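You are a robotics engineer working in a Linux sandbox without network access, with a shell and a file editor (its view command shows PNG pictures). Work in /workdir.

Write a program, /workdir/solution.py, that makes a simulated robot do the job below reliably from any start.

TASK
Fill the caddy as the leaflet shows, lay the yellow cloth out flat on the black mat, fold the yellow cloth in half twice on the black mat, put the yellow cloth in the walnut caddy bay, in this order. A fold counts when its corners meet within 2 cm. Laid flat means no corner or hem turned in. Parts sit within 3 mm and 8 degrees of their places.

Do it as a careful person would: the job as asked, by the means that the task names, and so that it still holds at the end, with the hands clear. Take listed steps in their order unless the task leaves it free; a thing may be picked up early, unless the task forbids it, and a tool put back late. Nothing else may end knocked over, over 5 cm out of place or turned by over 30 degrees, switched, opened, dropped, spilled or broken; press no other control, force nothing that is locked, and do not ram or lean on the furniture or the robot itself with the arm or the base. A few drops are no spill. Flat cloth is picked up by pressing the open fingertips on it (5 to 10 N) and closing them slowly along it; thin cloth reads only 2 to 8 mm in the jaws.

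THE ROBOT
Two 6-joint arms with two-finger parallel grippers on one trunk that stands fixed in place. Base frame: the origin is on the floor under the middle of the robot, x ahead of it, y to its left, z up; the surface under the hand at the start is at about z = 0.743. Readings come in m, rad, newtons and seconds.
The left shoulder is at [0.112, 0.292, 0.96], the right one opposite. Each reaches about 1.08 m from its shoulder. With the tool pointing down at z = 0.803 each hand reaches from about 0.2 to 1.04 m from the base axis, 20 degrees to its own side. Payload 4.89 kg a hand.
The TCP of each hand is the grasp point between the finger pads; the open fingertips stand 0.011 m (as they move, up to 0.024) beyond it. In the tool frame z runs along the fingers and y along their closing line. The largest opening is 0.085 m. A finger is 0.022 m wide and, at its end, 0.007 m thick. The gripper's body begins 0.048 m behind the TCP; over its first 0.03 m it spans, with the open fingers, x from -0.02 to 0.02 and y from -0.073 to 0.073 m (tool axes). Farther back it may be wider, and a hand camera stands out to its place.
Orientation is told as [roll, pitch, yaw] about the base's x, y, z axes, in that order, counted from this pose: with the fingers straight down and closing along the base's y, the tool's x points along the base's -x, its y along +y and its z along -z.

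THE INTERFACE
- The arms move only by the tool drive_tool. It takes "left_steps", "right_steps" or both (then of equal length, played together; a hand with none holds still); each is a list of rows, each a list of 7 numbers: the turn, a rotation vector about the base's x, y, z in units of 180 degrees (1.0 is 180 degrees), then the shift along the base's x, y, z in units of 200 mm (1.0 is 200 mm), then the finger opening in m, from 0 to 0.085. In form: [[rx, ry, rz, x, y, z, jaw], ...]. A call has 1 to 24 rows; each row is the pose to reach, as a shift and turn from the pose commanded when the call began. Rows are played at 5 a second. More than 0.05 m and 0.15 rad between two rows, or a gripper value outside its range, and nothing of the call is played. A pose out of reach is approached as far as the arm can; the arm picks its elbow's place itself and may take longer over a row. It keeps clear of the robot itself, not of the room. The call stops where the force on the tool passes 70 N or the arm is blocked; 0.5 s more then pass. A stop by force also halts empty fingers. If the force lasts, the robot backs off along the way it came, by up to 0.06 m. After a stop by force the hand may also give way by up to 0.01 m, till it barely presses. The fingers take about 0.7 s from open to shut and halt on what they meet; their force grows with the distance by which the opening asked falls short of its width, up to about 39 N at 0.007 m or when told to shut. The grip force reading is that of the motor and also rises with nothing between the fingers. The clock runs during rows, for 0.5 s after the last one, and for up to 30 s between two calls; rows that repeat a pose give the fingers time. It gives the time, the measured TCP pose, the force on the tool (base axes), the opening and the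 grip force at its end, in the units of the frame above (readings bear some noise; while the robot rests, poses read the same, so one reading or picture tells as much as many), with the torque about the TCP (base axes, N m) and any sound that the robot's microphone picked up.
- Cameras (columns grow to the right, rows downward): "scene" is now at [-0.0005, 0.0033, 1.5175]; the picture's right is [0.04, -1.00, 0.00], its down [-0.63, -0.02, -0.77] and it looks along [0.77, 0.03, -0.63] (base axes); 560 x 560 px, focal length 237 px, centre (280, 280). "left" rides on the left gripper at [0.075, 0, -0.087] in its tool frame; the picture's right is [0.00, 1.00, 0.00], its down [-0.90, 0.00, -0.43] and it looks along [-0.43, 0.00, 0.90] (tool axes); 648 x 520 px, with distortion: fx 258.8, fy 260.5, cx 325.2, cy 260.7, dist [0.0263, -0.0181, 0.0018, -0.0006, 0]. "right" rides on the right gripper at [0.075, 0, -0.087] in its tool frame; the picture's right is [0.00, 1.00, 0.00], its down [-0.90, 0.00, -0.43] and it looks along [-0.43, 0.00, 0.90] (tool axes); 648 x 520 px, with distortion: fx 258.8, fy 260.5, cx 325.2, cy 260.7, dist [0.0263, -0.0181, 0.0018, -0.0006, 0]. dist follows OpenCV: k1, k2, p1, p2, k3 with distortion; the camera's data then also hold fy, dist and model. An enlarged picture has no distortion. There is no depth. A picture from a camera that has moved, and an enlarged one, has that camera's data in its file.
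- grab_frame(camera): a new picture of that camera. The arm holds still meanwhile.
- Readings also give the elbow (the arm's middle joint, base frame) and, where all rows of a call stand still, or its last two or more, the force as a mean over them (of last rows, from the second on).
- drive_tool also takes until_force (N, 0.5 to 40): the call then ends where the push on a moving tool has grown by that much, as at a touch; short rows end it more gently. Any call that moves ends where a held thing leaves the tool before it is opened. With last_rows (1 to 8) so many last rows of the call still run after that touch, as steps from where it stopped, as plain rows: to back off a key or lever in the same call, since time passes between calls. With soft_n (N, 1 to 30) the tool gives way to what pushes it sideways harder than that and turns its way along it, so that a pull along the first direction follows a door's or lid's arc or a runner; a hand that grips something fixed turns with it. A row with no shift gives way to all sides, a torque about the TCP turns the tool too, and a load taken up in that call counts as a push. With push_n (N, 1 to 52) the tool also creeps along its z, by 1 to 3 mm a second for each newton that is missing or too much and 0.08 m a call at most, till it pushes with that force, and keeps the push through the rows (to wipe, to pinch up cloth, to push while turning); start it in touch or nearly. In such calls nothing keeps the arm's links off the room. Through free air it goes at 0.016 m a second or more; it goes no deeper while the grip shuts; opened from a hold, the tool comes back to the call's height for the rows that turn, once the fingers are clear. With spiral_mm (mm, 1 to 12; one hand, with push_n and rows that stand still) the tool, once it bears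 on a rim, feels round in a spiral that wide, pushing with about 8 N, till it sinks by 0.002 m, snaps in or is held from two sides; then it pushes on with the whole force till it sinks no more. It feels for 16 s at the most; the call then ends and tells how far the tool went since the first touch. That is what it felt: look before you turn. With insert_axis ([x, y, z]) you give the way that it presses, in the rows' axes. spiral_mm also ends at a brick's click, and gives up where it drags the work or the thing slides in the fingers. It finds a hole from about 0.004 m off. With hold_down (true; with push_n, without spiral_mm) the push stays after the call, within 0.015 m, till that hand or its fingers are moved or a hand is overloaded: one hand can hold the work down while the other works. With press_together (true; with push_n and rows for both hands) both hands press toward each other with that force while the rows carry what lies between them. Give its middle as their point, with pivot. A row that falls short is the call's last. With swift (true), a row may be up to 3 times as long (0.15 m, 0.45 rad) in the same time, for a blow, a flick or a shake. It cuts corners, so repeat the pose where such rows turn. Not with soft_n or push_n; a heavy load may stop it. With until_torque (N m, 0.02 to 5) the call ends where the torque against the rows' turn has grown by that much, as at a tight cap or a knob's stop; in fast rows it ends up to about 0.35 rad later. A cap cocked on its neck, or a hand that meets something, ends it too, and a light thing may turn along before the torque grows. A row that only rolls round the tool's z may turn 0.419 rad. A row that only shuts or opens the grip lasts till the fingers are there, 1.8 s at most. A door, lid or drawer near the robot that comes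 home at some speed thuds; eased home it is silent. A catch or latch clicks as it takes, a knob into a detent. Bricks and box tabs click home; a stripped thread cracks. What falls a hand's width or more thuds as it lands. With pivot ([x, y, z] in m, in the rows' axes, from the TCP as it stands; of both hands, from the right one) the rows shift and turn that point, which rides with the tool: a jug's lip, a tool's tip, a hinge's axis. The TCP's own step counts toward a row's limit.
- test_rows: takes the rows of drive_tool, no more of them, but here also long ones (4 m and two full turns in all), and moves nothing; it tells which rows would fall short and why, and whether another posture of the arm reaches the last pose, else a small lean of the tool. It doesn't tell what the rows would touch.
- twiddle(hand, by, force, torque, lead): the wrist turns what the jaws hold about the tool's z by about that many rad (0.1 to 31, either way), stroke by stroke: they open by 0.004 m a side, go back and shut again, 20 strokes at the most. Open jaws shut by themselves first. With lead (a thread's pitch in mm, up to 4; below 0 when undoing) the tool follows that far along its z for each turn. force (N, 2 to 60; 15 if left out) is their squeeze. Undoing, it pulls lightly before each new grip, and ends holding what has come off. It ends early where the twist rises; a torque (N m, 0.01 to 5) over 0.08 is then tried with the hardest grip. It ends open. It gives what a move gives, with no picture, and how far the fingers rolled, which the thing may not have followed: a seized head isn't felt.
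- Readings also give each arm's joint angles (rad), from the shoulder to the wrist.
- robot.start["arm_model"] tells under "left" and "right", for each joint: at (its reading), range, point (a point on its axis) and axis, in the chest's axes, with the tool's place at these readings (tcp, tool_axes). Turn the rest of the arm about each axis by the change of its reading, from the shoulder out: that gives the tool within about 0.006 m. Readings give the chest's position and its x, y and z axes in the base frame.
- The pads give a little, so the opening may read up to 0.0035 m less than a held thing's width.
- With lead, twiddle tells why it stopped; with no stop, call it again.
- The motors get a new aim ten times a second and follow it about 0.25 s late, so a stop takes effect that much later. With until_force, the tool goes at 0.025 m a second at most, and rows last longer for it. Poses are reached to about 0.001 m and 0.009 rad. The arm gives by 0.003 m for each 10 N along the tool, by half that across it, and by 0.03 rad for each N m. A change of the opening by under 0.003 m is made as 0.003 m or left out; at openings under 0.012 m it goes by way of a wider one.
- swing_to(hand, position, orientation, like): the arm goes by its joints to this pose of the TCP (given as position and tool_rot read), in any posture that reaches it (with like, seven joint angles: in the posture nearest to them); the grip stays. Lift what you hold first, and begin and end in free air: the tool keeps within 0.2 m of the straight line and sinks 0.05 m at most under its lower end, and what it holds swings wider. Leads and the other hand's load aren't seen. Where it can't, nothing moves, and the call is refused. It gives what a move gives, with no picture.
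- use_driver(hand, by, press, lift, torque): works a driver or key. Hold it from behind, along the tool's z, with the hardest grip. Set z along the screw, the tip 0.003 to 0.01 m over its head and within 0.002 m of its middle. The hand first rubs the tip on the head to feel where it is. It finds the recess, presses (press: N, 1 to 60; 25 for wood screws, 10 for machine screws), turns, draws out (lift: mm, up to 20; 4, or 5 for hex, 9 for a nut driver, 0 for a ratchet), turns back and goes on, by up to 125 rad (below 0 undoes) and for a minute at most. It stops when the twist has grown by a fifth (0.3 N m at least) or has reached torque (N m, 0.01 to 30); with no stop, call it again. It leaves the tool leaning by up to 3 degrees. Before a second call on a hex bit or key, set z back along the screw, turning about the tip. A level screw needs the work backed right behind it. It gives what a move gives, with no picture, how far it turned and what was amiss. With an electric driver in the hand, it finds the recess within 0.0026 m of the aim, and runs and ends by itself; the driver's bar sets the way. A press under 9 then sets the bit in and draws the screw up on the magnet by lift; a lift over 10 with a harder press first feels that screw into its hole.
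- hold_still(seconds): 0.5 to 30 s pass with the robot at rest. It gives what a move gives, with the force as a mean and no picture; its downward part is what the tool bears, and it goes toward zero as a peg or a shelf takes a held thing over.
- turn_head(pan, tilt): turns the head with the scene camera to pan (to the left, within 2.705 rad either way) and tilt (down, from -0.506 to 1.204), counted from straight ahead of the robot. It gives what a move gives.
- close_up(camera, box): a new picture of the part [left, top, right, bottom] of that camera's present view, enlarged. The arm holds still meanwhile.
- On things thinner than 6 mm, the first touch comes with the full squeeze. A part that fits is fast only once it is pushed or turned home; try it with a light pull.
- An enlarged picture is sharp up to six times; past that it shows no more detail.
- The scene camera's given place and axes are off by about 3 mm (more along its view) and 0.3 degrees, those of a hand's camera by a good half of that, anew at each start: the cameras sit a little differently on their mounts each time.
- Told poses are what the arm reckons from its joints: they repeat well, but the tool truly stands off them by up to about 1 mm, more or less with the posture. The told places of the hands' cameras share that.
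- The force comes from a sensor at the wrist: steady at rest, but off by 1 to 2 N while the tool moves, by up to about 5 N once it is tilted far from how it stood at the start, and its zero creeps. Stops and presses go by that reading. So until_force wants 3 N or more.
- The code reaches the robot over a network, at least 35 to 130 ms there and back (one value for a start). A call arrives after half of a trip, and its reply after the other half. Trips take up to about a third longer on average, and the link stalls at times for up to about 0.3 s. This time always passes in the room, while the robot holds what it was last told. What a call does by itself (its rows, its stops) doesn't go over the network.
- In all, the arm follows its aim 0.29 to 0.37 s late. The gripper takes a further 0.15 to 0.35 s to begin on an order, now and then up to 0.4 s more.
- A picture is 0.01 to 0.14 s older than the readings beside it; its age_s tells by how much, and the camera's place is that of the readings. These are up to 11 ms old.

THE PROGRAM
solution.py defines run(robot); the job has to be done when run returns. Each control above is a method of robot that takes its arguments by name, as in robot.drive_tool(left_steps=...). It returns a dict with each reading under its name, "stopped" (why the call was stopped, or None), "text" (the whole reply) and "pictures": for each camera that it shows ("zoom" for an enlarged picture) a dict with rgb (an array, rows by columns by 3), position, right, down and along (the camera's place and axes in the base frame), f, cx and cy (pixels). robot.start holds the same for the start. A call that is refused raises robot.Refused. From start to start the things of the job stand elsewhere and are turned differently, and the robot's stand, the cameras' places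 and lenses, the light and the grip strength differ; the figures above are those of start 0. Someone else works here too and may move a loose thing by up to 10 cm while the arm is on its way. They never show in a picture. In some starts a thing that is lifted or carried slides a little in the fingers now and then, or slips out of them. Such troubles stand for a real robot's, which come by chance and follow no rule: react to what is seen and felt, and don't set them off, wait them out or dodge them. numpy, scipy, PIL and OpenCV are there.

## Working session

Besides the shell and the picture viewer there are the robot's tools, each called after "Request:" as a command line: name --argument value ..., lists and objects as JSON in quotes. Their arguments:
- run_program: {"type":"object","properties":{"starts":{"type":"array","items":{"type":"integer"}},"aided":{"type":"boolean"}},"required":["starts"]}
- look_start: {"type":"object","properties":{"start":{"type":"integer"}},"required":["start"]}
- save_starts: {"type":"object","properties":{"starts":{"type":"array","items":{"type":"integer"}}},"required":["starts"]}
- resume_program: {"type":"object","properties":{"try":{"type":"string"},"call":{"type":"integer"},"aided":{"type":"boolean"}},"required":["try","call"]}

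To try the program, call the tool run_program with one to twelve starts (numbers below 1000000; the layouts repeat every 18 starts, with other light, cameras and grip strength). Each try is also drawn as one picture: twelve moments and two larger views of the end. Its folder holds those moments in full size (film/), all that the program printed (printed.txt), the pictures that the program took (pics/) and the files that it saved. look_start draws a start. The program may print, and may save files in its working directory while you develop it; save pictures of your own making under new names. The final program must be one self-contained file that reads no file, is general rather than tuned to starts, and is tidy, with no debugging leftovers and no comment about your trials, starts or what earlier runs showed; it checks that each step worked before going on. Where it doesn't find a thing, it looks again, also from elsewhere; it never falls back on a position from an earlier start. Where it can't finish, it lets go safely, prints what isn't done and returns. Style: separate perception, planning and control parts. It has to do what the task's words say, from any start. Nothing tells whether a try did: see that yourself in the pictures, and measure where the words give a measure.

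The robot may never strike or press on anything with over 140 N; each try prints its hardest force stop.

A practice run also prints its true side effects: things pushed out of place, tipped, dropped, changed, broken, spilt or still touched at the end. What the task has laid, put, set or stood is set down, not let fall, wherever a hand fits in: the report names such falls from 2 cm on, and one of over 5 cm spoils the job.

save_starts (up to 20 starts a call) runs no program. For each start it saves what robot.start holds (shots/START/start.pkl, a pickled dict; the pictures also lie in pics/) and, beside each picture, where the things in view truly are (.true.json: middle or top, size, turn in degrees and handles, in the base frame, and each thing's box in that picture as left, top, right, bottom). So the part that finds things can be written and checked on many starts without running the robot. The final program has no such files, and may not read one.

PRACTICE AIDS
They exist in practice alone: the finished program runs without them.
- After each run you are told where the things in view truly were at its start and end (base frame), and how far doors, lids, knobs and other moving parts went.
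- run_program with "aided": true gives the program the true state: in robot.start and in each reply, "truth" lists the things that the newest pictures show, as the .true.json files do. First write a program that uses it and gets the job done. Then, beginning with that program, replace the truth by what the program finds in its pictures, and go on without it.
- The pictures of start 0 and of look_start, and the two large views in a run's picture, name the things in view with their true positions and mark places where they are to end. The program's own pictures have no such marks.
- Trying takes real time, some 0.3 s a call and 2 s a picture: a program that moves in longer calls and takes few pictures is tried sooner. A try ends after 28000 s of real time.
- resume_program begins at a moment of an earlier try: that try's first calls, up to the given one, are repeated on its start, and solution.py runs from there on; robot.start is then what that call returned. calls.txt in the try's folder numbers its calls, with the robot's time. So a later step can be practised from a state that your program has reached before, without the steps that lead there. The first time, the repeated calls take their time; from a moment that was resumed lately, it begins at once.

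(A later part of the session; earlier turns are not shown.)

```bash
cd /workdir && cat src/b3_parts.py
```

```text
# =============================================================================
# Perception: the parts
# =============================================================================

@dataclass(frozen=True)
class Skin:
    """Patches of a kind's surface."""
    points: np.ndarray
    normals: np.ndarray
    areas: np.ndarray
    paints: np.ndarray


@functools.lru_cache(maxsize=None)
def skin_of(kind, spacing):
    patches = []
    for (z0, _, _), (z1, _, paint) in zip(kind.profile, kind.profile[1:]):
        z0, z1 = z0 / 1000, z1 / 1000
        count = int(np.ceil((z1 - z0) / spacing))
        flare = (kind.size_at(z1)[0] - kind.size_at(z0)[0]) / 2 / (z1 - z0)
        for z in z0 + (np.arange(count) + 0.5) / count * (z1 - z0):
            size = kind.size_at(z)
            points, normals = rim((0, 0), size, z, spacing, margin=spacing / 2)
            girth = np.pi * size[0] if kind.is_round else 2 * size.sum()
            patches.append((points, (normals - flare * UP) / np.hypot(1, flare),
                            girth * (z1 - z0) / count * np.hypot(1, flare), paint))
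    for z, normal, paint in ((0.0, -UP, kind.profile[0][2]), (kind.height, UP, kind.top)):
        size = np.resize(kind.size_at(z), 2)
        xs, ys = ((np.arange(n) + 0.5) / n - 0.5 for n in np.ceil(size / spacing).astype(int))
        points = np.array([[x * size[0], y * size[1], z] for x in xs for y in ys if not kind.is_round or np.hypot(x, y) < 0.5])
        patches.append((points, np.tile(normal, (len(points), 1)), size.prod() * (np.pi / 4 if kind.is_round else 1), paint))
    return Skin(np.concatenate([p[0] for p in patches]), np.concatenate([p[1] for p in patches]),
                np.concatenate([np.full(len(p[0]), p[2] / len(p[0])) for p in patches]),
                np.concatenate([np.full(len(p[0]), p[3]) for p in patches]))


@functools.lru_cache(maxsize=None)
def pieces_of(kind):
    """A kind as convex pieces, one for each band."""
    rings = [rim((0, 0), np.array(size) / 1000, z / 1000, 0.006, margin=0)[0] for z, size, _ in kind.profile]
    return [np.concatenate(pair) for pair in zip(rings, rings[1:])]


@dataclass
class Thing:
    """A thing of some kind at a pose, and how well the pictures bear that out."""
    kind: Kind
    pose: Pose
    gain: float = 0.0
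    quality: float = 0.0
    share: float = 0.0

    @property
    def middle(self):
        return self.pose.to_base(UP * self.kind.height / 2)

    @property
    def upright(self):
        return self.pose.axes[2, 2] > 0.95

    def points(self):
        return self.pose.to_base(skin_of(self.kind, 0.004).points)


def mixture(features, paint):
    """How likely these colours are under a paint, against an even spread over all colours."""
    total = 0.0
    for share, mean, spread in paint:
        squares = np.sum(((features - np.float32(mean)) / np.float32(spread)) ** 2, axis=-1)
        total = total + (1 + squares / 8) ** -5.5 * np.float32(0.1 * share / np.prod(spread))
    return total


def local_mean(features, mask, radius, default):
    """The mean of the masked features round each pixel, tending to the default where there are none."""
    size = mask.shape[::-1]
    stack = np.dstack([features * mask[..., None], mask]).astype(np.float32)
    small = cv2.resize(stack, None, fx=1 / 8, fy=1 / 8, interpolation=cv2.INTER_AREA)
    small = cv2.GaussianBlur(small, (0, 0), radius / 8) + 0.02 * cv2.GaussianBlur(small, (0, 0), radius / 2)
    return cv2.resize((small[..., :-1] + 1e-4 * np.float32(default)) / (small[..., -1:] + 1e-4), size).reshape(features.shape)


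class Evidence:
    """For each paint, how much better than the bare scenery it explains each pixel of a view (log odds)."""

    def __init__(self, view, bench):
        red, blue, bright = colours(view)
        chroma, light = np.dstack([red, blue]), np.log(bright + 4)[..., None]
        mat = silhouette(view, bench.mat, [corners_of((0, 0), (MAT_SIDE, MAT_SIDE), MAT_Z)])
        caddy = silhouette(view, bench.caddy, [caddy_block()], grow=3)
        known = 1 - silhouette(view, bench.leaflet, [leaflet_wedge(0.012)])
        if view.hidden is not None:
            known &= 1 - view.hidden
        teal = cv2.erode((table_colour(view) > 0.9).astype(np.uint8), np.ones((5, 5), np.uint8)) & known & (1 - mat)
        known &= convex_cover(largest_patches(teal | mat | caddy))
        grey = mat & known & (1 - caddy) & (np.hypot(red, blue) < 0.06)
        radius = 0.04 * view.focal[0] / (view.pose.p[2] - TABLE_Z)
        table = local_mean(chroma, teal, radius, (-0.27, -0.01))
        light = light - local_mean(light + MAT_DARKER * mat[..., None], teal | grey, radius, np.median(light) + 0.3)
        self.features = np.dstack([chroma, light])
        beside, reach = np.dstack([chroma - table, light]), np.ones((7, 7), np.uint8)
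        scenery = (1 - cv2.erode(mat, reach)) * mixture(beside, GROUND["table"])
        scenery += cv2.dilate(mat, reach) * mixture(self.features, GROUND["mat"])
        self.cloth = mixture(self.features, PAINTS["cloth"])
        scenery += 0.3 * self.cloth + caddy * mixture(self.features, PAINTS["walnut"])
        self.view = view.hiding(1 - known)
        self.strange = known / (1 + scenery)
        self.known = known.astype(np.float32)
        self.odds = {name: np.log((mixture(self.features, paint) + 0.5) / (scenery + 1.0)).clip(-2.0, 3.0) * self.known
                     for name, paint in PAINTS.items()}

    def explain(self, thing):
        """Takes the pixels of a thing that has been found out of the evidence."""
        self.view = self.view.hiding(silhouette(self.view, thing.pose, pieces_of(thing.kind), grow=1))
        for image in (self.known, self.strange, *self.odds.values()):
            image *= 1 - self.view.hidden


def largest_patches(mask):
    """The connected patches of a mask that are not much smaller than its largest."""
    _, labels = cv2.connectedComponents(cv2.dilate(mask, np.ones((9, 9), np.uint8)))
    sizes = np.bincount(labels[mask > 0], minlength=labels.max() + 1)
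    return mask & (sizes[labels] > 0.2 * sizes.max())


def convex_cover(mask):
    cover = np.zeros_like(mask)
    return cv2.fillConvexPoly(cover, cv2.convexHull(cv2.findNonZero(mask)), 1) if mask.any() else cover


def caddy_block():
    return np.vstack([corners_of((0, 0), CADDY_SIZE, z) for z in (TABLE_Z, CADDY_Z)])


def leaflet_wedge(margin=0.0):
    depth, width, height = np.array(LEAFLET_SIZE) + (2 * margin, 2 * margin, margin)
    return np.vstack([corners_of((0, 0), (depth, width), TABLE_Z),
                      corners_of((0, 0), (0.02 + 2 * margin, width), TABLE_Z + height)])


def weigh(kind, places, axes, evidences, spacing):
    """For a kind at these places and axes: the log odds summed over what is seen of it, and that area (mm^2)."""
    skin = skin_of(kind, spacing)
    axes = np.broadcast_to(axes, (len(places), 3, 3))
    gain, area = np.zeros(len(places)), np.zeros(len(places))
    for evidence in evidences:
        eyes = np.einsum("ni,nij->nj", evidence.view.pose.p - places, axes)
        toward = eyes @ skin.normals.T - np.sum(skin.points * skin.normals, axis=1)
        weights = np.maximum(toward, 0) * (skin.areas * 1e6) / np.linalg.norm(eyes, axis=1, keepdims=True)
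        for paint in set(skin.paints):
            chosen = (skin.paints == paint) & weights.any(0)
            pixels = evidence.view.project(places[:, None] + skin.points[chosen] @ axes.transpose(0, 2, 1))
            gain += np.sum(weights[:, chosen] * sample(evidence.odds[paint], pixels), axis=1)
            area += np.sum(weights[:, chosen] * sample(evidence.known, pixels), axis=1)
    return gain / len(evidences), area / len(evidences)


def refine(thing, evidences, moves, first=0.004, last=0.0003):
    """Slides and turns a thing till it fits the evidence best. moves: rows of a shift and a turn about its middle."""
    pose, step = thing.pose, first
    centre = UP * thing.kind.height / 2
    offsets = np.array(list(itertools.product((0, -1, 1), repeat=len(moves)))) @ np.array(moves, float)
    for _ in range(40):
        turns = Rotation.from_rotvec(offsets[:, 3:] * step).as_matrix() @ pose.axes
        places = pose.to_base(centre) + offsets[:, :3] * step - turns @ centre
        spacing = float(np.clip(np.sqrt(thing.kind.size_at(0).max() * thing.kind.height) / 25, 0.001, 0.004))
        gain, area = weigh(thing.kind, places, turns, evidences, spacing * (2 if step > 0.0015 else 1))
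        best = int(np.argmax(gain))
        pose = Pose(places[best], turns[best])
        if best == 0:
            step /= 2
            if step < last:
                break
    return Thing(thing.kind, pose, gain[best], gain[best] / max(area[best], 20.0))


def level_moves(thing):
    """The ways in which a resting thing can lie differently."""
    moves = [(1, 0, 0, 0, 0, 0), (0, 1, 0, 0, 0, 0)]
    if thing.upright and thing.kind.is_round:
        return moves
    extent = thing.kind.size_at(0).max() if thing.upright else thing.kind.height
    return moves + [(0, 0, 0, 0, 0, 2 / extent)]


def restings(kind):
    """The poses in which a kind can rest with the middle of its footprint on the origin, turned every way."""
    size = np.resize(kind.size_at(0), 2)
    period = 0.1 if kind.is_round else np.pi / 2 if size[0] == size[1] else np.pi
    ways = [(Pose(np.zeros(3), np.eye(3)), period, min(0.5, 0.014 / size.max()))]
    if kind is not HOLDER:
        for width, roll in {size[1]: np.pi / 2, size[0]: 0.0}.items():
            lying = Pose(np.array([-kind.height / 2, 0.0, width / 2]), turn([0, np.pi / 2, 0]) @ turn_z(roll))
            ways.append((lying, 2 * np.pi if kind.is_round else np.pi, 0.3))
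    return [level_pose(0, 0, yaw) @ way for way, period, step in ways
            for yaw in np.linspace(0, period, int(np.ceil(period / step)), endpoint=False)]


def ground_z(bench, xy):
    """The height of the table, the mat, the caddy or its bay under these places."""
    points = np.concatenate([xy, np.zeros_like(xy[..., :1])], -1)

    def within(pose, centre, size):
        return np.all(np.abs(pose.to_local(points)[..., :2] - centre) < np.array(size) / 2, -1)

    return np.select([within(bench.mat, 0, (MAT_SIDE, MAT_SIDE)), within(bench.caddy, BAY_CENTRE, BAY_SIZE),
                      within(bench.caddy, 0, CADDY_SIZE)], [MAT_Z, BAY_Z, CADDY_Z], TABLE_Z)


def occupied_places(evidences, bench, grid):
    """The places of a grid where all views agree that something other than scenery stands."""
    places = grid.points(0.0).reshape(-1, 3)
    places[:, 2] = ground_z(bench, places[:, :2])
    strange, seen = 0.0, 0.0
    for evidence, height in itertools.product(evidences, (0.005, 0.011)):
        pixels = evidence.view.project(places + height * UP)
        strange = strange + sample(cv2.dilate(evidence.strange, np.ones((3, 3), np.uint8)), pixels).clip(0, 0.2) / 0.2
        seen = seen + sample(evidence.known, pixels)
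    return places[(strange > 0.65 * seen) & (seen > min(3, len(evidences)))]


def guesses(kind, places, evidences, keep):
    """The best few poses of a kind among these places, standing or lying."""
    spacing = round(float(np.sqrt(kind.size_at(0).max() * kind.height) / 3.5), 3)
    ways = restings(kind)
    paints = set(skin_of(kind, spacing).paints)
    odds = sum(np.max([sample(e.odds[paint], e.view.project(places + height * UP)) for paint in paints], axis=0)
               for e in evidences for height in (0.004, 0.012, 0.02))
    places = places[np.argsort(-odds)]
    _, firsts = np.unique(np.round(places[:, :2] / (kind.size_at(0).min() / 4)), axis=0, return_index=True)
    places = places[np.sort(firsts)[:300]]
    gains = np.array([weigh(kind, places + way.p, way.axes, evidences, spacing)[0] for way in ways])
    standing = np.array([way.axes[2, 2] > 0.9 for way in ways])
    found = []
    for group in (standing, ~standing):
        scores = np.where(group[:, None], gains, 0.0)
        for _ in range(keep):
            way, place = np.unravel_index(np.argmax(scores), scores.shape)
            if scores[way, place] > 0:
                found.append(Thing(kind, ways[way].shifted(places[place]), scores[way, place]))
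                scores[:, np.linalg.norm(places - places[place], axis=1) < 0.02] = 0.0
    return found


def pen_in_holder(holder):
    """Where a pen would stand in the holder's outer sockets."""
    return [Thing(PEN, holder.pose @ Pose(np.array(PEN_SOCKET) * (side, 1, 1), np.eye(3)), np.inf) for side in (-1, 1)]


@functools.lru_cache(maxsize=None)
def fine_pieces(kind):
    """A kind's bands and its two end faces as finely drawn convex pieces, from the foot up."""
    rings = [rim((0, 0), np.array(size) / 1000, z / 1000, size[0] / 12000, margin=0)[0] if kind.is_round
             else corners_of((0, 0), np.array(size) / 1000, z / 1000) for z, size, _ in kind.profile]
    return [rings[0]] + [np.concatenate(pair) for pair in zip(rings, rings[1:])] + [rings[-1]]


def contour(thing, view, count=90):
    """Points in a thing's frame along the outlines of its bands that a view shows, and their picture normals."""
    pieces = fine_pieces(thing.kind)
    eye = thing.pose.to_local(view.pose.p)[2]
    nearest_first = sorted(pieces, key=lambda piece: abs(piece[:, 2].mean() - eye))
    spacing = np.ptp(view.project(thing.pose.to_base(np.concatenate(pieces))), axis=0).sum() * 2 / count
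    fronts, points, normals = [], [], []
    for piece in nearest_first:
        pixels = view.project(thing.pose.to_base(piece))
        order = cv2.convexHull(pixels.astype(np.float32), returnPoints=False).ravel()
        order = np.append(order, order[0])
        sides = np.diff(pixels[order], axis=0)
        lengths = np.maximum(np.linalg.norm(sides, axis=1), 1e-9)
        outward = np.column_stack([sides[:, 1], -sides[:, 0]]) / lengths[:, None]
        marks = np.concatenate([[0.0], np.cumsum(lengths)])
        steps = np.arange(spacing / 2, marks[-1], spacing)
        side = np.searchsorted(marks, steps) - 1
        along = np.column_stack([np.interp(steps, marks, column) for column in piece[order].T])
        seen = view.project(thing.pose.to_base(along))
        free = np.ones(len(steps), bool)
        for corners, faces in fronts:
            free &= (seen @ faces.T - np.sum(corners * faces, axis=1)).max(1) > 0.3
        fronts.append((pixels[order[:-1]], outward))
        points.append(along[free])
        normals.append(outward[side][free])
    return np.concatenate(points), np.concatenate(normals)


def moved(thing, move):
    """The thing's pose after a shift and a turn about its middle."""
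    turned = turn(move[3:])
    return Pose(thing.middle + move[:3] + turned @ (thing.pose.p - thing.middle), turned @ thing.pose.axes)


def snap(thing, views, moves, reaches=(0.003, 0.0015, 0.001)):
    """Fits a thing's outlines to the edges in the pictures, and notes the share of them that lie on an edge."""
    moves = np.array(moves, float)
    for reach in reaches:
        misses, slopes, sharp, slack = [], [], [], []
        for view in views:
            points, normals = contour(thing, view)
            pixels = view.project(thing.pose.to_base(points))
            seen = view.shows(pixels + 2 * normals, 4)
            if not seen.any():
                continue
            points, normals, pixels = points[seen], normals[seen], pixels[seen]
            scale = view.focal[0] / view.pose.to_local(thing.middle)[2]
            offsets, steep = steepest_step(view.shades, pixels, normals, max(reach * scale, 2.5))
            shifts = [view.project(moved(thing, 1e-4 * move).to_base(points)) - pixels for move in moves]
            slopes.append(np.sum(np.array(shifts) * normals, axis=-1).T * 1e4 / scale)
            misses.append(offsets / scale)
            sharp.append(ramp(steep, 0.008, 0.025))
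            slack.append(np.full(len(pixels), 0.0005 + 0.4 / scale))
        if not misses:
            return replace(thing, share=0.0)
        misses, slopes, sharp, slack = (np.concatenate(values) for values in (misses, slopes, sharp, slack))
        step = np.zeros(len(moves))
        for _ in range(4):
            weights = sharp / slack ** 2 / (1 + ((misses - slopes @ step) / np.maximum(slack / 2, reach / 4)) ** 2)
            step = np.linalg.solve((slopes.T * weights) @ slopes + np.eye(len(moves)) * 1e6, (slopes.T * weights) @ misses)
        share = float(np.sum(sharp * (np.abs(misses - slopes @ step) < slack)) / max(len(misses), 30))
        thing = replace(thing, pose=moved(thing, step @ moves), share=share)
    return thing


def fit(thing, evidences, first=0.004):
    """Fits a resting thing by its colours and then by its edges."""
    thing = refine(thing, evidences, level_moves(thing), first, last=0.0015)
    return snap(thing, [evidence.view for evidence in evidences], level_moves(thing))


def find_things(evidences, bench, grid, kinds):
    """Finds things of these kinds (a kind may be listed more than once) on a grid, the plainest first."""
    places = occupied_places(evidences, bench, grid)
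    wanted, found = list(kinds), []
    unfitted = [guess for kind in set(kinds) if len(places) for guess in guesses(kind, places, evidences, kinds.count(kind) + 3)]
    fitted = []
    while unfitted or fitted:
        guess = max(unfitted, key=lambda g: g.gain, default=None)
        thing = max(fitted, key=lambda g: g.gain * g.share, default=None)
        if thing is None or (guess is not None and guess.gain > thing.gain * thing.share):
            unfitted = [g for g in unfitted if g is not guess]
            guess = fit(guess, evidences)
            fitted += [guess] if guess.share > 0.33 and guess.quality > 0.4 else []
            continue
        found.append(thing)
        wanted.remove(thing.kind)
        for evidence in evidences:
            evidence.explain(thing)
        unfitted += [g for g in fitted if g is not thing and dist(g.middle, thing.middle) < 0.12]
        fitted = [g for g in fitted if g.kind in wanted and dist(g.middle, thing.middle) >= 0.12]
        if thing.kind is HOLDER:
            unfitted = [g for g in unfitted if g.kind is not PEN or not stands_in(g, thing)] + pen_in_holder(thing)
        unfitted = [g for g in unfitted if g.kind in wanted]
    return found


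def stands_in(thing, holder):
    return bool(np.all(np.abs(holder.pose.to_local(thing.middle)[:2]) < HOLDER.size_at(0) / 2))


def leftover_points(evidences, bench, grid):
    """Points over a grid at which every view shows the cloth, or something else that has not been explained."""
    feet = grid.points(0.0)[::2, ::2].reshape(-1, 3)
    feet[:, 2] = ground_z(bench, feet[:, :2])
    layers = []
    for height in np.arange(0.005, 0.09, 0.007):
        against, seen = 0.0, 0.0
        for evidence in evidences:
            pixels = evidence.view.project(feet + height * UP)
            known = sample(evidence.known, pixels)
            against = against + known * (sample(evidence.cloth, pixels) < 0.3) * (sample(evidence.strange, pixels) < 0.12)
            seen = seen + known
        feet = feet[(against < 0.5) & (seen > 2.5)]
        layers.append(feet + height * UP)
    return np.concatenate(layers)


def find_in_hand(kind, view, tool, held):
    """The held part as the hand's camera sees it, looked for where it was gripped and where it may have slid to."""
    view = copy.copy(view)
    view.hidden = None
    x, y, z = tool.axes.T
    moves = [(*x, 0, 0, 0), (*y, 0, 0, 0), (*z, 0, 0, 0), (0, 0, 0, *y / 0.03)]
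    gripped = Thing(kind, tool @ held)
    best = snap(gripped, [view], moves)
    if best.share < 0.55:
        for drop, shift, pitch in itertools.product((0, 0.005, 0.01, 0.016), (0, -0.005, 0.005), np.arange(-0.8, 0.81, 0.2)):
            slid_to = replace(gripped, pose=moved(gripped, np.concatenate([shift * x - drop * UP, pitch * y])))
            other = snap(slid_to, [view], moves, reaches=(0.004, 0.003, 0.0015, 0.001))
            best = other if other.share > best.share + 0.03 else best
    return best


def has_slid(gripped, seen, eye):
    """Whether a held part has plainly turned or moved across the line of sight."""
    aside = np.linalg.norm(np.cross(seen.pose.p - gripped.p, unit(gripped.p - eye)))
    return aside > 0.002 or dist(seen.pose.axes[:, 2], gripped.axes[:, 2]) > 0.08
```

```bash
cd /workdir && cat src/b9_plan_parts.py src/b1_kit.py
```

```text
# =============================================================================
# Planning: clearances, routes and grasps
# =============================================================================

class Body:
    """Convex pieces that move as one."""

    def __init__(self, pieces):
        self.pieces = pieces
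        self.corners = np.concatenate(pieces)
        self.faces = [np.unique(spatial.ConvexHull(piece).equations.round(6), axis=0) for piece in pieces]

    def gap(self, pose, points, limit=0.03):
        """How near the nearest of these points is to the body at this pose, up to a limit."""
        corners = pose.to_base(self.corners)
        near = np.all((points > corners.min(0) - limit) & (points < corners.max(0) + limit), axis=1)
        local = pose.to_local(points[near])
        for piece, faces in zip(self.pieces, self.faces):
            close = local[np.all((local > piece.min(0) - limit) & (local < piece.max(0) + limit), axis=1)]
            if len(close):
                limit = min(limit, float((close @ faces[:, :3].T + faces[:, 3]).max(1).min()))
                if limit <= 0:
                    break
        return limit

    def lowest(self, pose):
        return float(pose.to_base(self.corners)[:, 2].min())


@functools.lru_cache(maxsize=None)
def hand_body(jaw):
    return Body(hand_pieces(jaw))


def loaded_hand_body(jaw, kind, held):
    """The hand with a thing of this kind at the pose held in the tool frame."""
    return Body(hand_pieces(jaw) + [held.to_base(np.concatenate(pieces_of(kind)))])


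def furniture_points(bench):
    """Points on the caddy and the leaflet."""
    top = Grid.around((0, 0), max(CADDY_SIZE) / 2, 0.005).points(CADDY_Z).reshape(-1, 3)
    top = top[np.all(np.abs(top[:, :2]) <= np.array(CADDY_SIZE) / 2, axis=1)
              & np.any(np.abs(top[:, :2] - BAY_CENTRE) >= np.array(BAY_SIZE) / 2, axis=1)]
    rims = [rim(centre, size, CADDY_Z, 0.004, 0)[0] for centre, size in (((0, 0), CADDY_SIZE), (BAY_CENTRE, BAY_SIZE))]
    depth, width, height = np.array(LEAFLET_SIZE) + (0.02, 0.024, 0.005)
    sheet = [rim((0, 0), (0.03 + (depth - 0.03) * (1 - share), width), TABLE_Z + height * share, 0.009, 0)[0]
             for share in np.linspace(0, 1, 30)]
    return np.vstack([bench.caddy.to_base(np.vstack([top, *rims])), bench.leaflet.to_base(np.vstack(sheet))])


class World:
    """What is known of the table: the fixed things, the loose ones, the parts set in, and points on all else."""

    def __init__(self, bench):
        self.bench = bench
        self.loose, self.seated, self.empty_holes = [], [], list(HOLES)
        self.leftover = np.zeros((0, 3))

    def seat(self, part, hole):
        self.loose = [thing for thing in self.loose if thing is not part]
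        self.seated.append(part)
        self.empty_holes.remove(hole)

    def move_caddy(self, pose):
        for part in self.seated:
            part.pose = pose @ self.bench.caddy.inverse() @ part.pose
        self.bench.caddy = pose

    def obstacles(self, but=None):
        things = [thing.points() for thing in self.loose + self.seated if thing is not but]
        return np.vstack([furniture_points(self.bench), self.leftover, *things])


def room(arm, body, pose, obstacles, girth=0.07):
    """The clearance of a hand and its wrist, taken as so thick, at a pose; negative where the arm can't take it."""
    spare, *joints = arm.posture(pose)
    if spare <= 0.002:
        return -1.0
    high = obstacles[obstacles[:, 2] > min(joint[2] for joint in joints) - 0.1]
    wrist = min((np.linalg.norm(high - joint, axis=1).min(initial=1.0) for joint in joints)) - girth
    return min(body.gap(pose, obstacles), wrist, *(joint[2] - MAT_Z - girth for joint in joints))


def route(arm, body, start, goal, obstacles, bench, lift=0.0):
    """Poses that lead up, across and down to above the goal, as low as is clear; None where there are none."""
    lobby = bench.mat.to_base([-0.06, 0.0, 0.0])
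    detours = [[], [Pose(np.array([min(start.p[0], lobby[0]), start.p[1], 0.0]), start.axes)],
               [Pose(np.array([min(goal.p[0], lobby[0]), goal.p[1], 0.0]), goal.axes)]]
    detours.append(detours[1] + detours[2])
    for floor, detour in itertools.product(MAT_Z + np.array([0.025, 0.05, 0.075, 0.11, 0.16]), detours):
        stops = [pose.raised(max(floor - body.lowest(pose), extra)) for pose, extra in ((start, lift), (goal, 0.0))]
        stops[1:1] = [pose.raised(floor - body.lowest(pose)) for pose in detour]
        steps = (pose for a, b in zip(stops, stops[1:])
                 for pose in [a] + arm.between(a, b, 1 + int(dist(a.p, b.p) / 0.02 + dist(arm.angles(a), arm.angles(b)) / 0.2)))
        if all(room(arm, body, pose, obstacles) > 0.012 and body.lowest(pose) > MAT_Z + 0.012 for pose in steps):
            return stops
    return None


@dataclass
class Grasp:
    """A way to hold a part: the tool's pose in the part's frame, the width held, and the part's turn as the jaws shut."""
    tool: Pose
    width: float
    skew: float = 0.0

    def on(self, pose):
        return pose @ level_pose(0, 0, self.skew) @ self.tool


def grasps_of(thing, ground):
    """All grasps of a part with the jaws closing level, and the fingertips above the ground."""
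    kind = thing.kind
    size = np.resize(kind.size_at(kind.hold), 2)
    angles = np.radians(np.arange(0, 360, 15 if kind.is_round else 90))
    skews = (0.0,) if kind.is_round or not thing.upright else (0.0, -0.22, 0.22, -0.44, 0.44)
    for angle, skew, pitch in itertools.product(angles, skews, np.radians(np.arange(-70, 71, 7))):
        axes = turn_z(angle) @ turn([0, pitch, 0]) @ FINGERS_DOWN
        width = float(size[int(abs(axes[1, 1]) > 0.7)])
        grasp = Grasp(Pose(kind.hold * UP - axes[:, 2] * (fingertip_reach(width) - kind.bite), axes), width, skew)
        tool = grasp.on(thing.pose)
        if abs(tool.axes[2, 1]) < 0.15 and tool.axes[2, 2] < -0.33:
            tips = tool.to_base([[side * 0.011, 0, fingertip_reach(width)] for side in (-1, 1)])
            rise = max(0.0, ground + 0.002 - tips[:, 2].min())
            yield replace(grasp, tool=grasp.tool.shifted(thing.pose.axes.T @ UP * rise))


def strain(arm, pose):
    """How awkward a pose is for the arm: by its lean and the turn of the wrist."""
    yaw, *lean = arm.angles(pose)
    twist = abs(yaw - arm.azimuth(pose.p))
    return np.hypot(*lean) + 0.04 * twist + 2 * max(0.0, twist - 2.3)


@dataclass
class Transfer:
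    """A plan to take a part with a hand and set it down at a goal, which may be in a hole."""
    hand: str
    part: Thing
    grasp: Grasp
    goal: Pose
    jaw: float
    cost: float
    hole: Hole = None

    @property
    def release_jaw(self):
        return round(self.grasp.width + 0.008, 3)


def plan_transfer(hand, arm, part, goals, world, budget, skew=True):
    """The least awkward way to bring a part to one of these poses, if there is one that costs less than the budget."""
    obstacles = world.obstacles(but=part)
    own = part.points()
    grasps = [(strain(arm, grasp.on(part.pose)) + 1.5 * abs(grasp.skew) + 4 * grasp.width, grasp)
              for grasp in grasps_of(part, own[:, 2].min()) if skew or not grasp.skew]
    best = None
    for cost, grasp in sorted(grasps, key=lambda option: option[0]):
        pick = grasp.on(part.pose)
        cost += np.linalg.norm(yaw_and_lean(goals[0].axes @ grasp.tool.axes)[1])
        if cost >= budget or not arm.reaches(pick, pick.raised(0.11)):
            continue
        jaw, penalty = approach_opening(arm, grasp, pick, own, obstacles)
        turns = [abs(arm.angles(goal @ grasp.tool)[0] - arm.angles(pick)[0]) for goal in goals] if cost + penalty < budget else []
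        for index in np.argsort(turns):
            plan = Transfer(hand, part, grasp, goals[index], jaw, cost + penalty + 0.04 * turns[index])
            place, leaving = plan.goal @ grasp.tool, hand_body(plan.release_jaw)
            plan.cost += strain(arm, place) - np.linalg.norm(yaw_and_lean(place.axes)[1])
            if plan.cost >= budget or not arm.reaches(place.raised(0.07)) or leaving.lowest(place) < MAT_Z + 0.001:
                continue
            at_place = room(arm, leaving, place, obstacles)
            plan.cost += 40 * max(0.0, 0.006 - at_place)
            if at_place > 0.002 and plan.cost < budget and route(
                    arm, loaded_hand_body(grasp.width, part.kind, grasp.tool.inverse()), pick, place, obstacles, world.bench):
                best, budget = plan, plan.cost - 0.02
    return best


def approach_opening(arm, grasp, pick, own, obstacles):
    """The opening with which the hand comes down on a part, and what its nearness to other things costs."""
    span = np.ptp(pick.to_local(own)[:, 1]) if grasp.skew else grasp.width
    choices = [(MAX_JAW, np.inf)]
    for play, penalty in ((0.008, 0.0), (0.0045, 0.15)):
        jaw = round(min(span + 2 * play, MAX_JAW), 3)
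        body = hand_body(jaw)
        clearance = room(arm, body, pick, obstacles)
        if clearance > 0.002 and body.gap(pick, own) > 0.002 and body.lowest(pick) > own[:, 2].min() + 0.001:
            choices.append((jaw, penalty + 80 * max(0.0, 0.012 - clearance)))
    return min(choices, key=lambda choice: choice[1])


def seats(hole, caddy):
    """The poses in which a part sits in its hole."""
    count = 24 if hole.kind.is_round else 4 if hole.size[0] == hole.size[1] else 2
    return [caddy @ level_pose(*hole.centre, 2 * np.pi * n / count, CADDY_Z - HOLE_DEPTH) for n in range(count)]


def staging_spot(world, part):
    """A free place on the mat that both hands reach."""
    others = world.obstacles(but=part)[:, :2]
    spots = [world.bench.mat.to_base([x, y, MAT_Z])
             for x, y in ((-0.03, -0.03), (-0.11, -0.05), (0.03, -0.07), (-0.03, 0.06), (-0.11, 0.06))]
    return max(spots, key=lambda spot: min(0.11, np.linalg.norm(others - spot[:2], axis=1).min()))


def plan_next_move(arms, part, hole, world):
    """Straight into its hole if the right hand can do that; else onto the mat, upright if that can be done in one go."""
    spot = staging_spot(world, part)
    places = [level_pose(*spot[:2], yaw, MAT_Z) for yaw in np.radians(np.arange(0, 360, 30))]
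    resting = part.pose.shifted(-at_height(part.middle, part.points()[:, 2].min()))
    stages = [(places, None, 4.0), ([place @ resting for place in places], None, 4.0)]
    if part.upright:
        stages.insert(0, (seats(hole, world.bench.caddy), hole, 3.0 if dist(part.pose.p, spot) < 0.05 else 0.5))
    for goals, into, budget in stages:
        best = None
        for hand in [RIGHT] if into else sorted(HANDS, key=lambda hand: dist(arms[hand].base, part.middle)):
            best = plan_transfer(hand, arms[hand], part, goals, world, best.cost if best else budget, not into) or best
        if best:
            return replace(best, hole=into)
    return None


# =============================================================================
# What the things of the job look like, and where the leaflet puts the parts
# =============================================================================

TABLE_Z = 0.740
MAT_Z = 0.743
MAT_SIDE = 0.37
CADDY_Z = 0.774
CADDY_SIZE = (0.324, 0.220)
HOLE_DEPTH = 0.016
BAY_Z = 0.746
BAY_CENTRE = (-0.056, 0.0)
BAY_SIZE = (0.196, 0.204)
LEAFLET_SIZE = (0.193, 0.42, 0.265)
PEN_SOCKET = (0.066, 0.0, 0.008)
CLOTH_SIDE = 0.295

# Colours are mixtures of (share, mean, spread) in redness, blueness and log brightness against the table nearby.
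MAT_DARKER = 0.5
GROUND = {
    "table": [(0.75, (0.0, 0.0, 0.0), (0.025, 0.02, 0.12)), (0.25, (0.05, -0.02, -0.25), (0.08, 0.04, 0.4))],
    "mat": [(0.8, (0.0, 0.0, -0.5), (0.016, 0.016, 0.11)), (0.2, (0.0, 0.0, -0.9), (0.03, 0.03, 0.45))],
}
PAINTS = {
    "amber": [(0.7, (0.45, -0.82, -0.44), (0.06, 0.2, 0.35)), (0.3, (0.22, -0.36, -0.4), (0.1, 0.13, 0.4))],
    "beech": [(1.0, (0.19, -0.32, 0.17), (0.04, 0.05, 0.25))],
    "black": [(0.8, (-0.03, 0.0, -0.8), (0.04, 0.04, 0.4)), (0.2, (-0.02, 0.01, 0.3), (0.04, 0.04, 0.45))],
    "blue": [(1.0, (-0.31, 0.44, -0.33), (0.11, 0.14, 0.35))],
    "cork": [(1.0, (0.25, -0.43, -0.07), (0.04, 0.06, 0.32))],
    "felt": [(1.0, (-0.05, -0.06, -0.4), (0.06, 0.05, 0.25))],
    "green": [(1.0, (-0.47, -0.28, 0.08), (0.11, 0.07, 0.28))],
    "lid": [(0.4, (-0.08, -0.24, 0.05), (0.09, 0.11, 0.25)), (0.4, (-0.37, -0.22, -0.25), (0.08, 0.05, 0.22)),
            (0.2, (-0.05, -0.01, 0.62), (0.05, 0.06, 0.3))],
    "mint": [(1.0, (-0.13, -0.12, 0.12), (0.04, 0.04, 0.3))],
    "olive": [(0.7, (-0.1, -0.45, -0.45), (0.06, 0.07, 0.27)), (0.3, (-0.16, -0.24, -0.43), (0.06, 0.08, 0.25))],
    "pine": [(1.0, (0.09, -0.26, 0.43), (0.04, 0.04, 0.25))],
    "umber": [(0.6, (0.15, -0.18, -1.1), (0.06, 0.05, 0.35)), (0.4, (0.03, -0.07, -0.5), (0.07, 0.04, 0.4))],
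    "white": [(0.55, (-0.03, -0.06, 0.3), (0.04, 0.04, 0.3)), (0.45, (0.04, -0.15, 0.25), (0.04, 0.04, 0.3))],
    "cloth": [(0.7, (0.19, -0.95, 0.4), (0.04, 0.07, 0.25)), (0.3, (0.18, -0.78, 0.0), (0.06, 0.17, 0.55))],
    "walnut": [(1.0, (0.2, -0.22, -0.25), (0.035, 0.04, 0.3))],
}


@dataclass(frozen=True)
class Kind:
    """A kind of thing that stands on the origin of its frame.

    profile: from the foot up, (height, size of the section there, paint of the band below), in mm; a round section
    has one size and a square one two. hold: the height at which it is gripped, and bite: how far the fingertips
    reach beyond that point.
    """
    name: str
    profile: tuple
    top: str
    hold: float = 0.0
    bite: float = 0.0

    @property
    def height(self):
        return self.profile[-1][0] / 1000

    @property
    def is_round(self):
        return len(self.profile[0][1]) == 1

    def size_at(self, height):
        heights, sizes = [row[0] for row in self.profile], np.array([row[1] for row in self.profile])
        return np.array([np.interp(height * 1000, heights, column) for column in sizes.T]) / 1000


OIL = Kind("oil bottle", ((0, (34,), "amber"), (23.5, (34,), "amber"), (56, (34,), "white"), (62, (34,), "amber"),
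                          (73, (18.5,), "amber"), (88, (18.5,), "black")), "black", 0.045, 0.015)
SOAP = Kind("soap bottle", ((0, (28,), "white"), (23, (28,), "white"), (48, (28,), "mint"), (54, (28,), "white"),
                            (66, (18,), "white"), (80, (18.4,), "green")), "green", 0.038, 0.015)
PEN = Kind("pen", ((0, (13,), "white"), (58, (13,), "white"), (58.1, (14,), "blue"), (88, (14,), "blue")), "blue", 0.070, 0.014)
CORK = Kind("cork block", ((0, (22, 50), "cork"), (46, (22, 50), "cork")), "cork", 0.033, 0.013)
TIN = Kind("wax tin", ((0, (44.5,), "olive"), (26, (44.5,), "olive"), (26.1, (45.6,), "olive"), (36, (45.6,), "olive")),
           "lid", 0.029, 0.010)
APPLICATOR = Kind("applicator", ((0, (35,), "felt"), (14, (35,), "felt"), (21, (35,), "beech"), (28, (20,), "beech"),
                                 (41, (25.4,), "beech"), (50, (21,), "beech")), "beech", 0.040, 0.012)
STICK = Kind("filler stick", ((0, (13, 13), "umber"), (52, (13, 13), "umber")), "umber", 0.038, 0.014)
HOLDER = Kind("pen holder", ((0, (170, 44), "pine"), (24, (170, 44), "pine")), "pine")


@dataclass(frozen=True)
class Hole:
    """A hole in the caddy's own frame (x toward its back), and the kind of part that belongs in it."""
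    kind: Kind
    centre: tuple
    size: tuple


HOLES = (  # in the order of the leaflet's steps
    Hole(OIL, (0.1281, 0.0764), (0.035,)),
    Hole(SOAP, (0.1300, 0.0202), (0.029,)),
    Hole(CORK, (0.1340, -0.0763), (0.023, 0.051)),
    Hole(PEN, (0.1340, -0.0280), (0.014,)),
    Hole(APPLICATOR, (0.0779, 0.0202), (0.036,)),
    Hole(TIN, (0.0779, 0.0775), (0.0455,)),
    Hole(STICK, (0.0739, -0.0241), (0.014, 0.014)),
    Hole(STICK, (0.0739, -0.0571), (0.014, 0.014)),
    Hole(STICK, (0.0739, -0.0901), (0.014, 0.014)),
)
```

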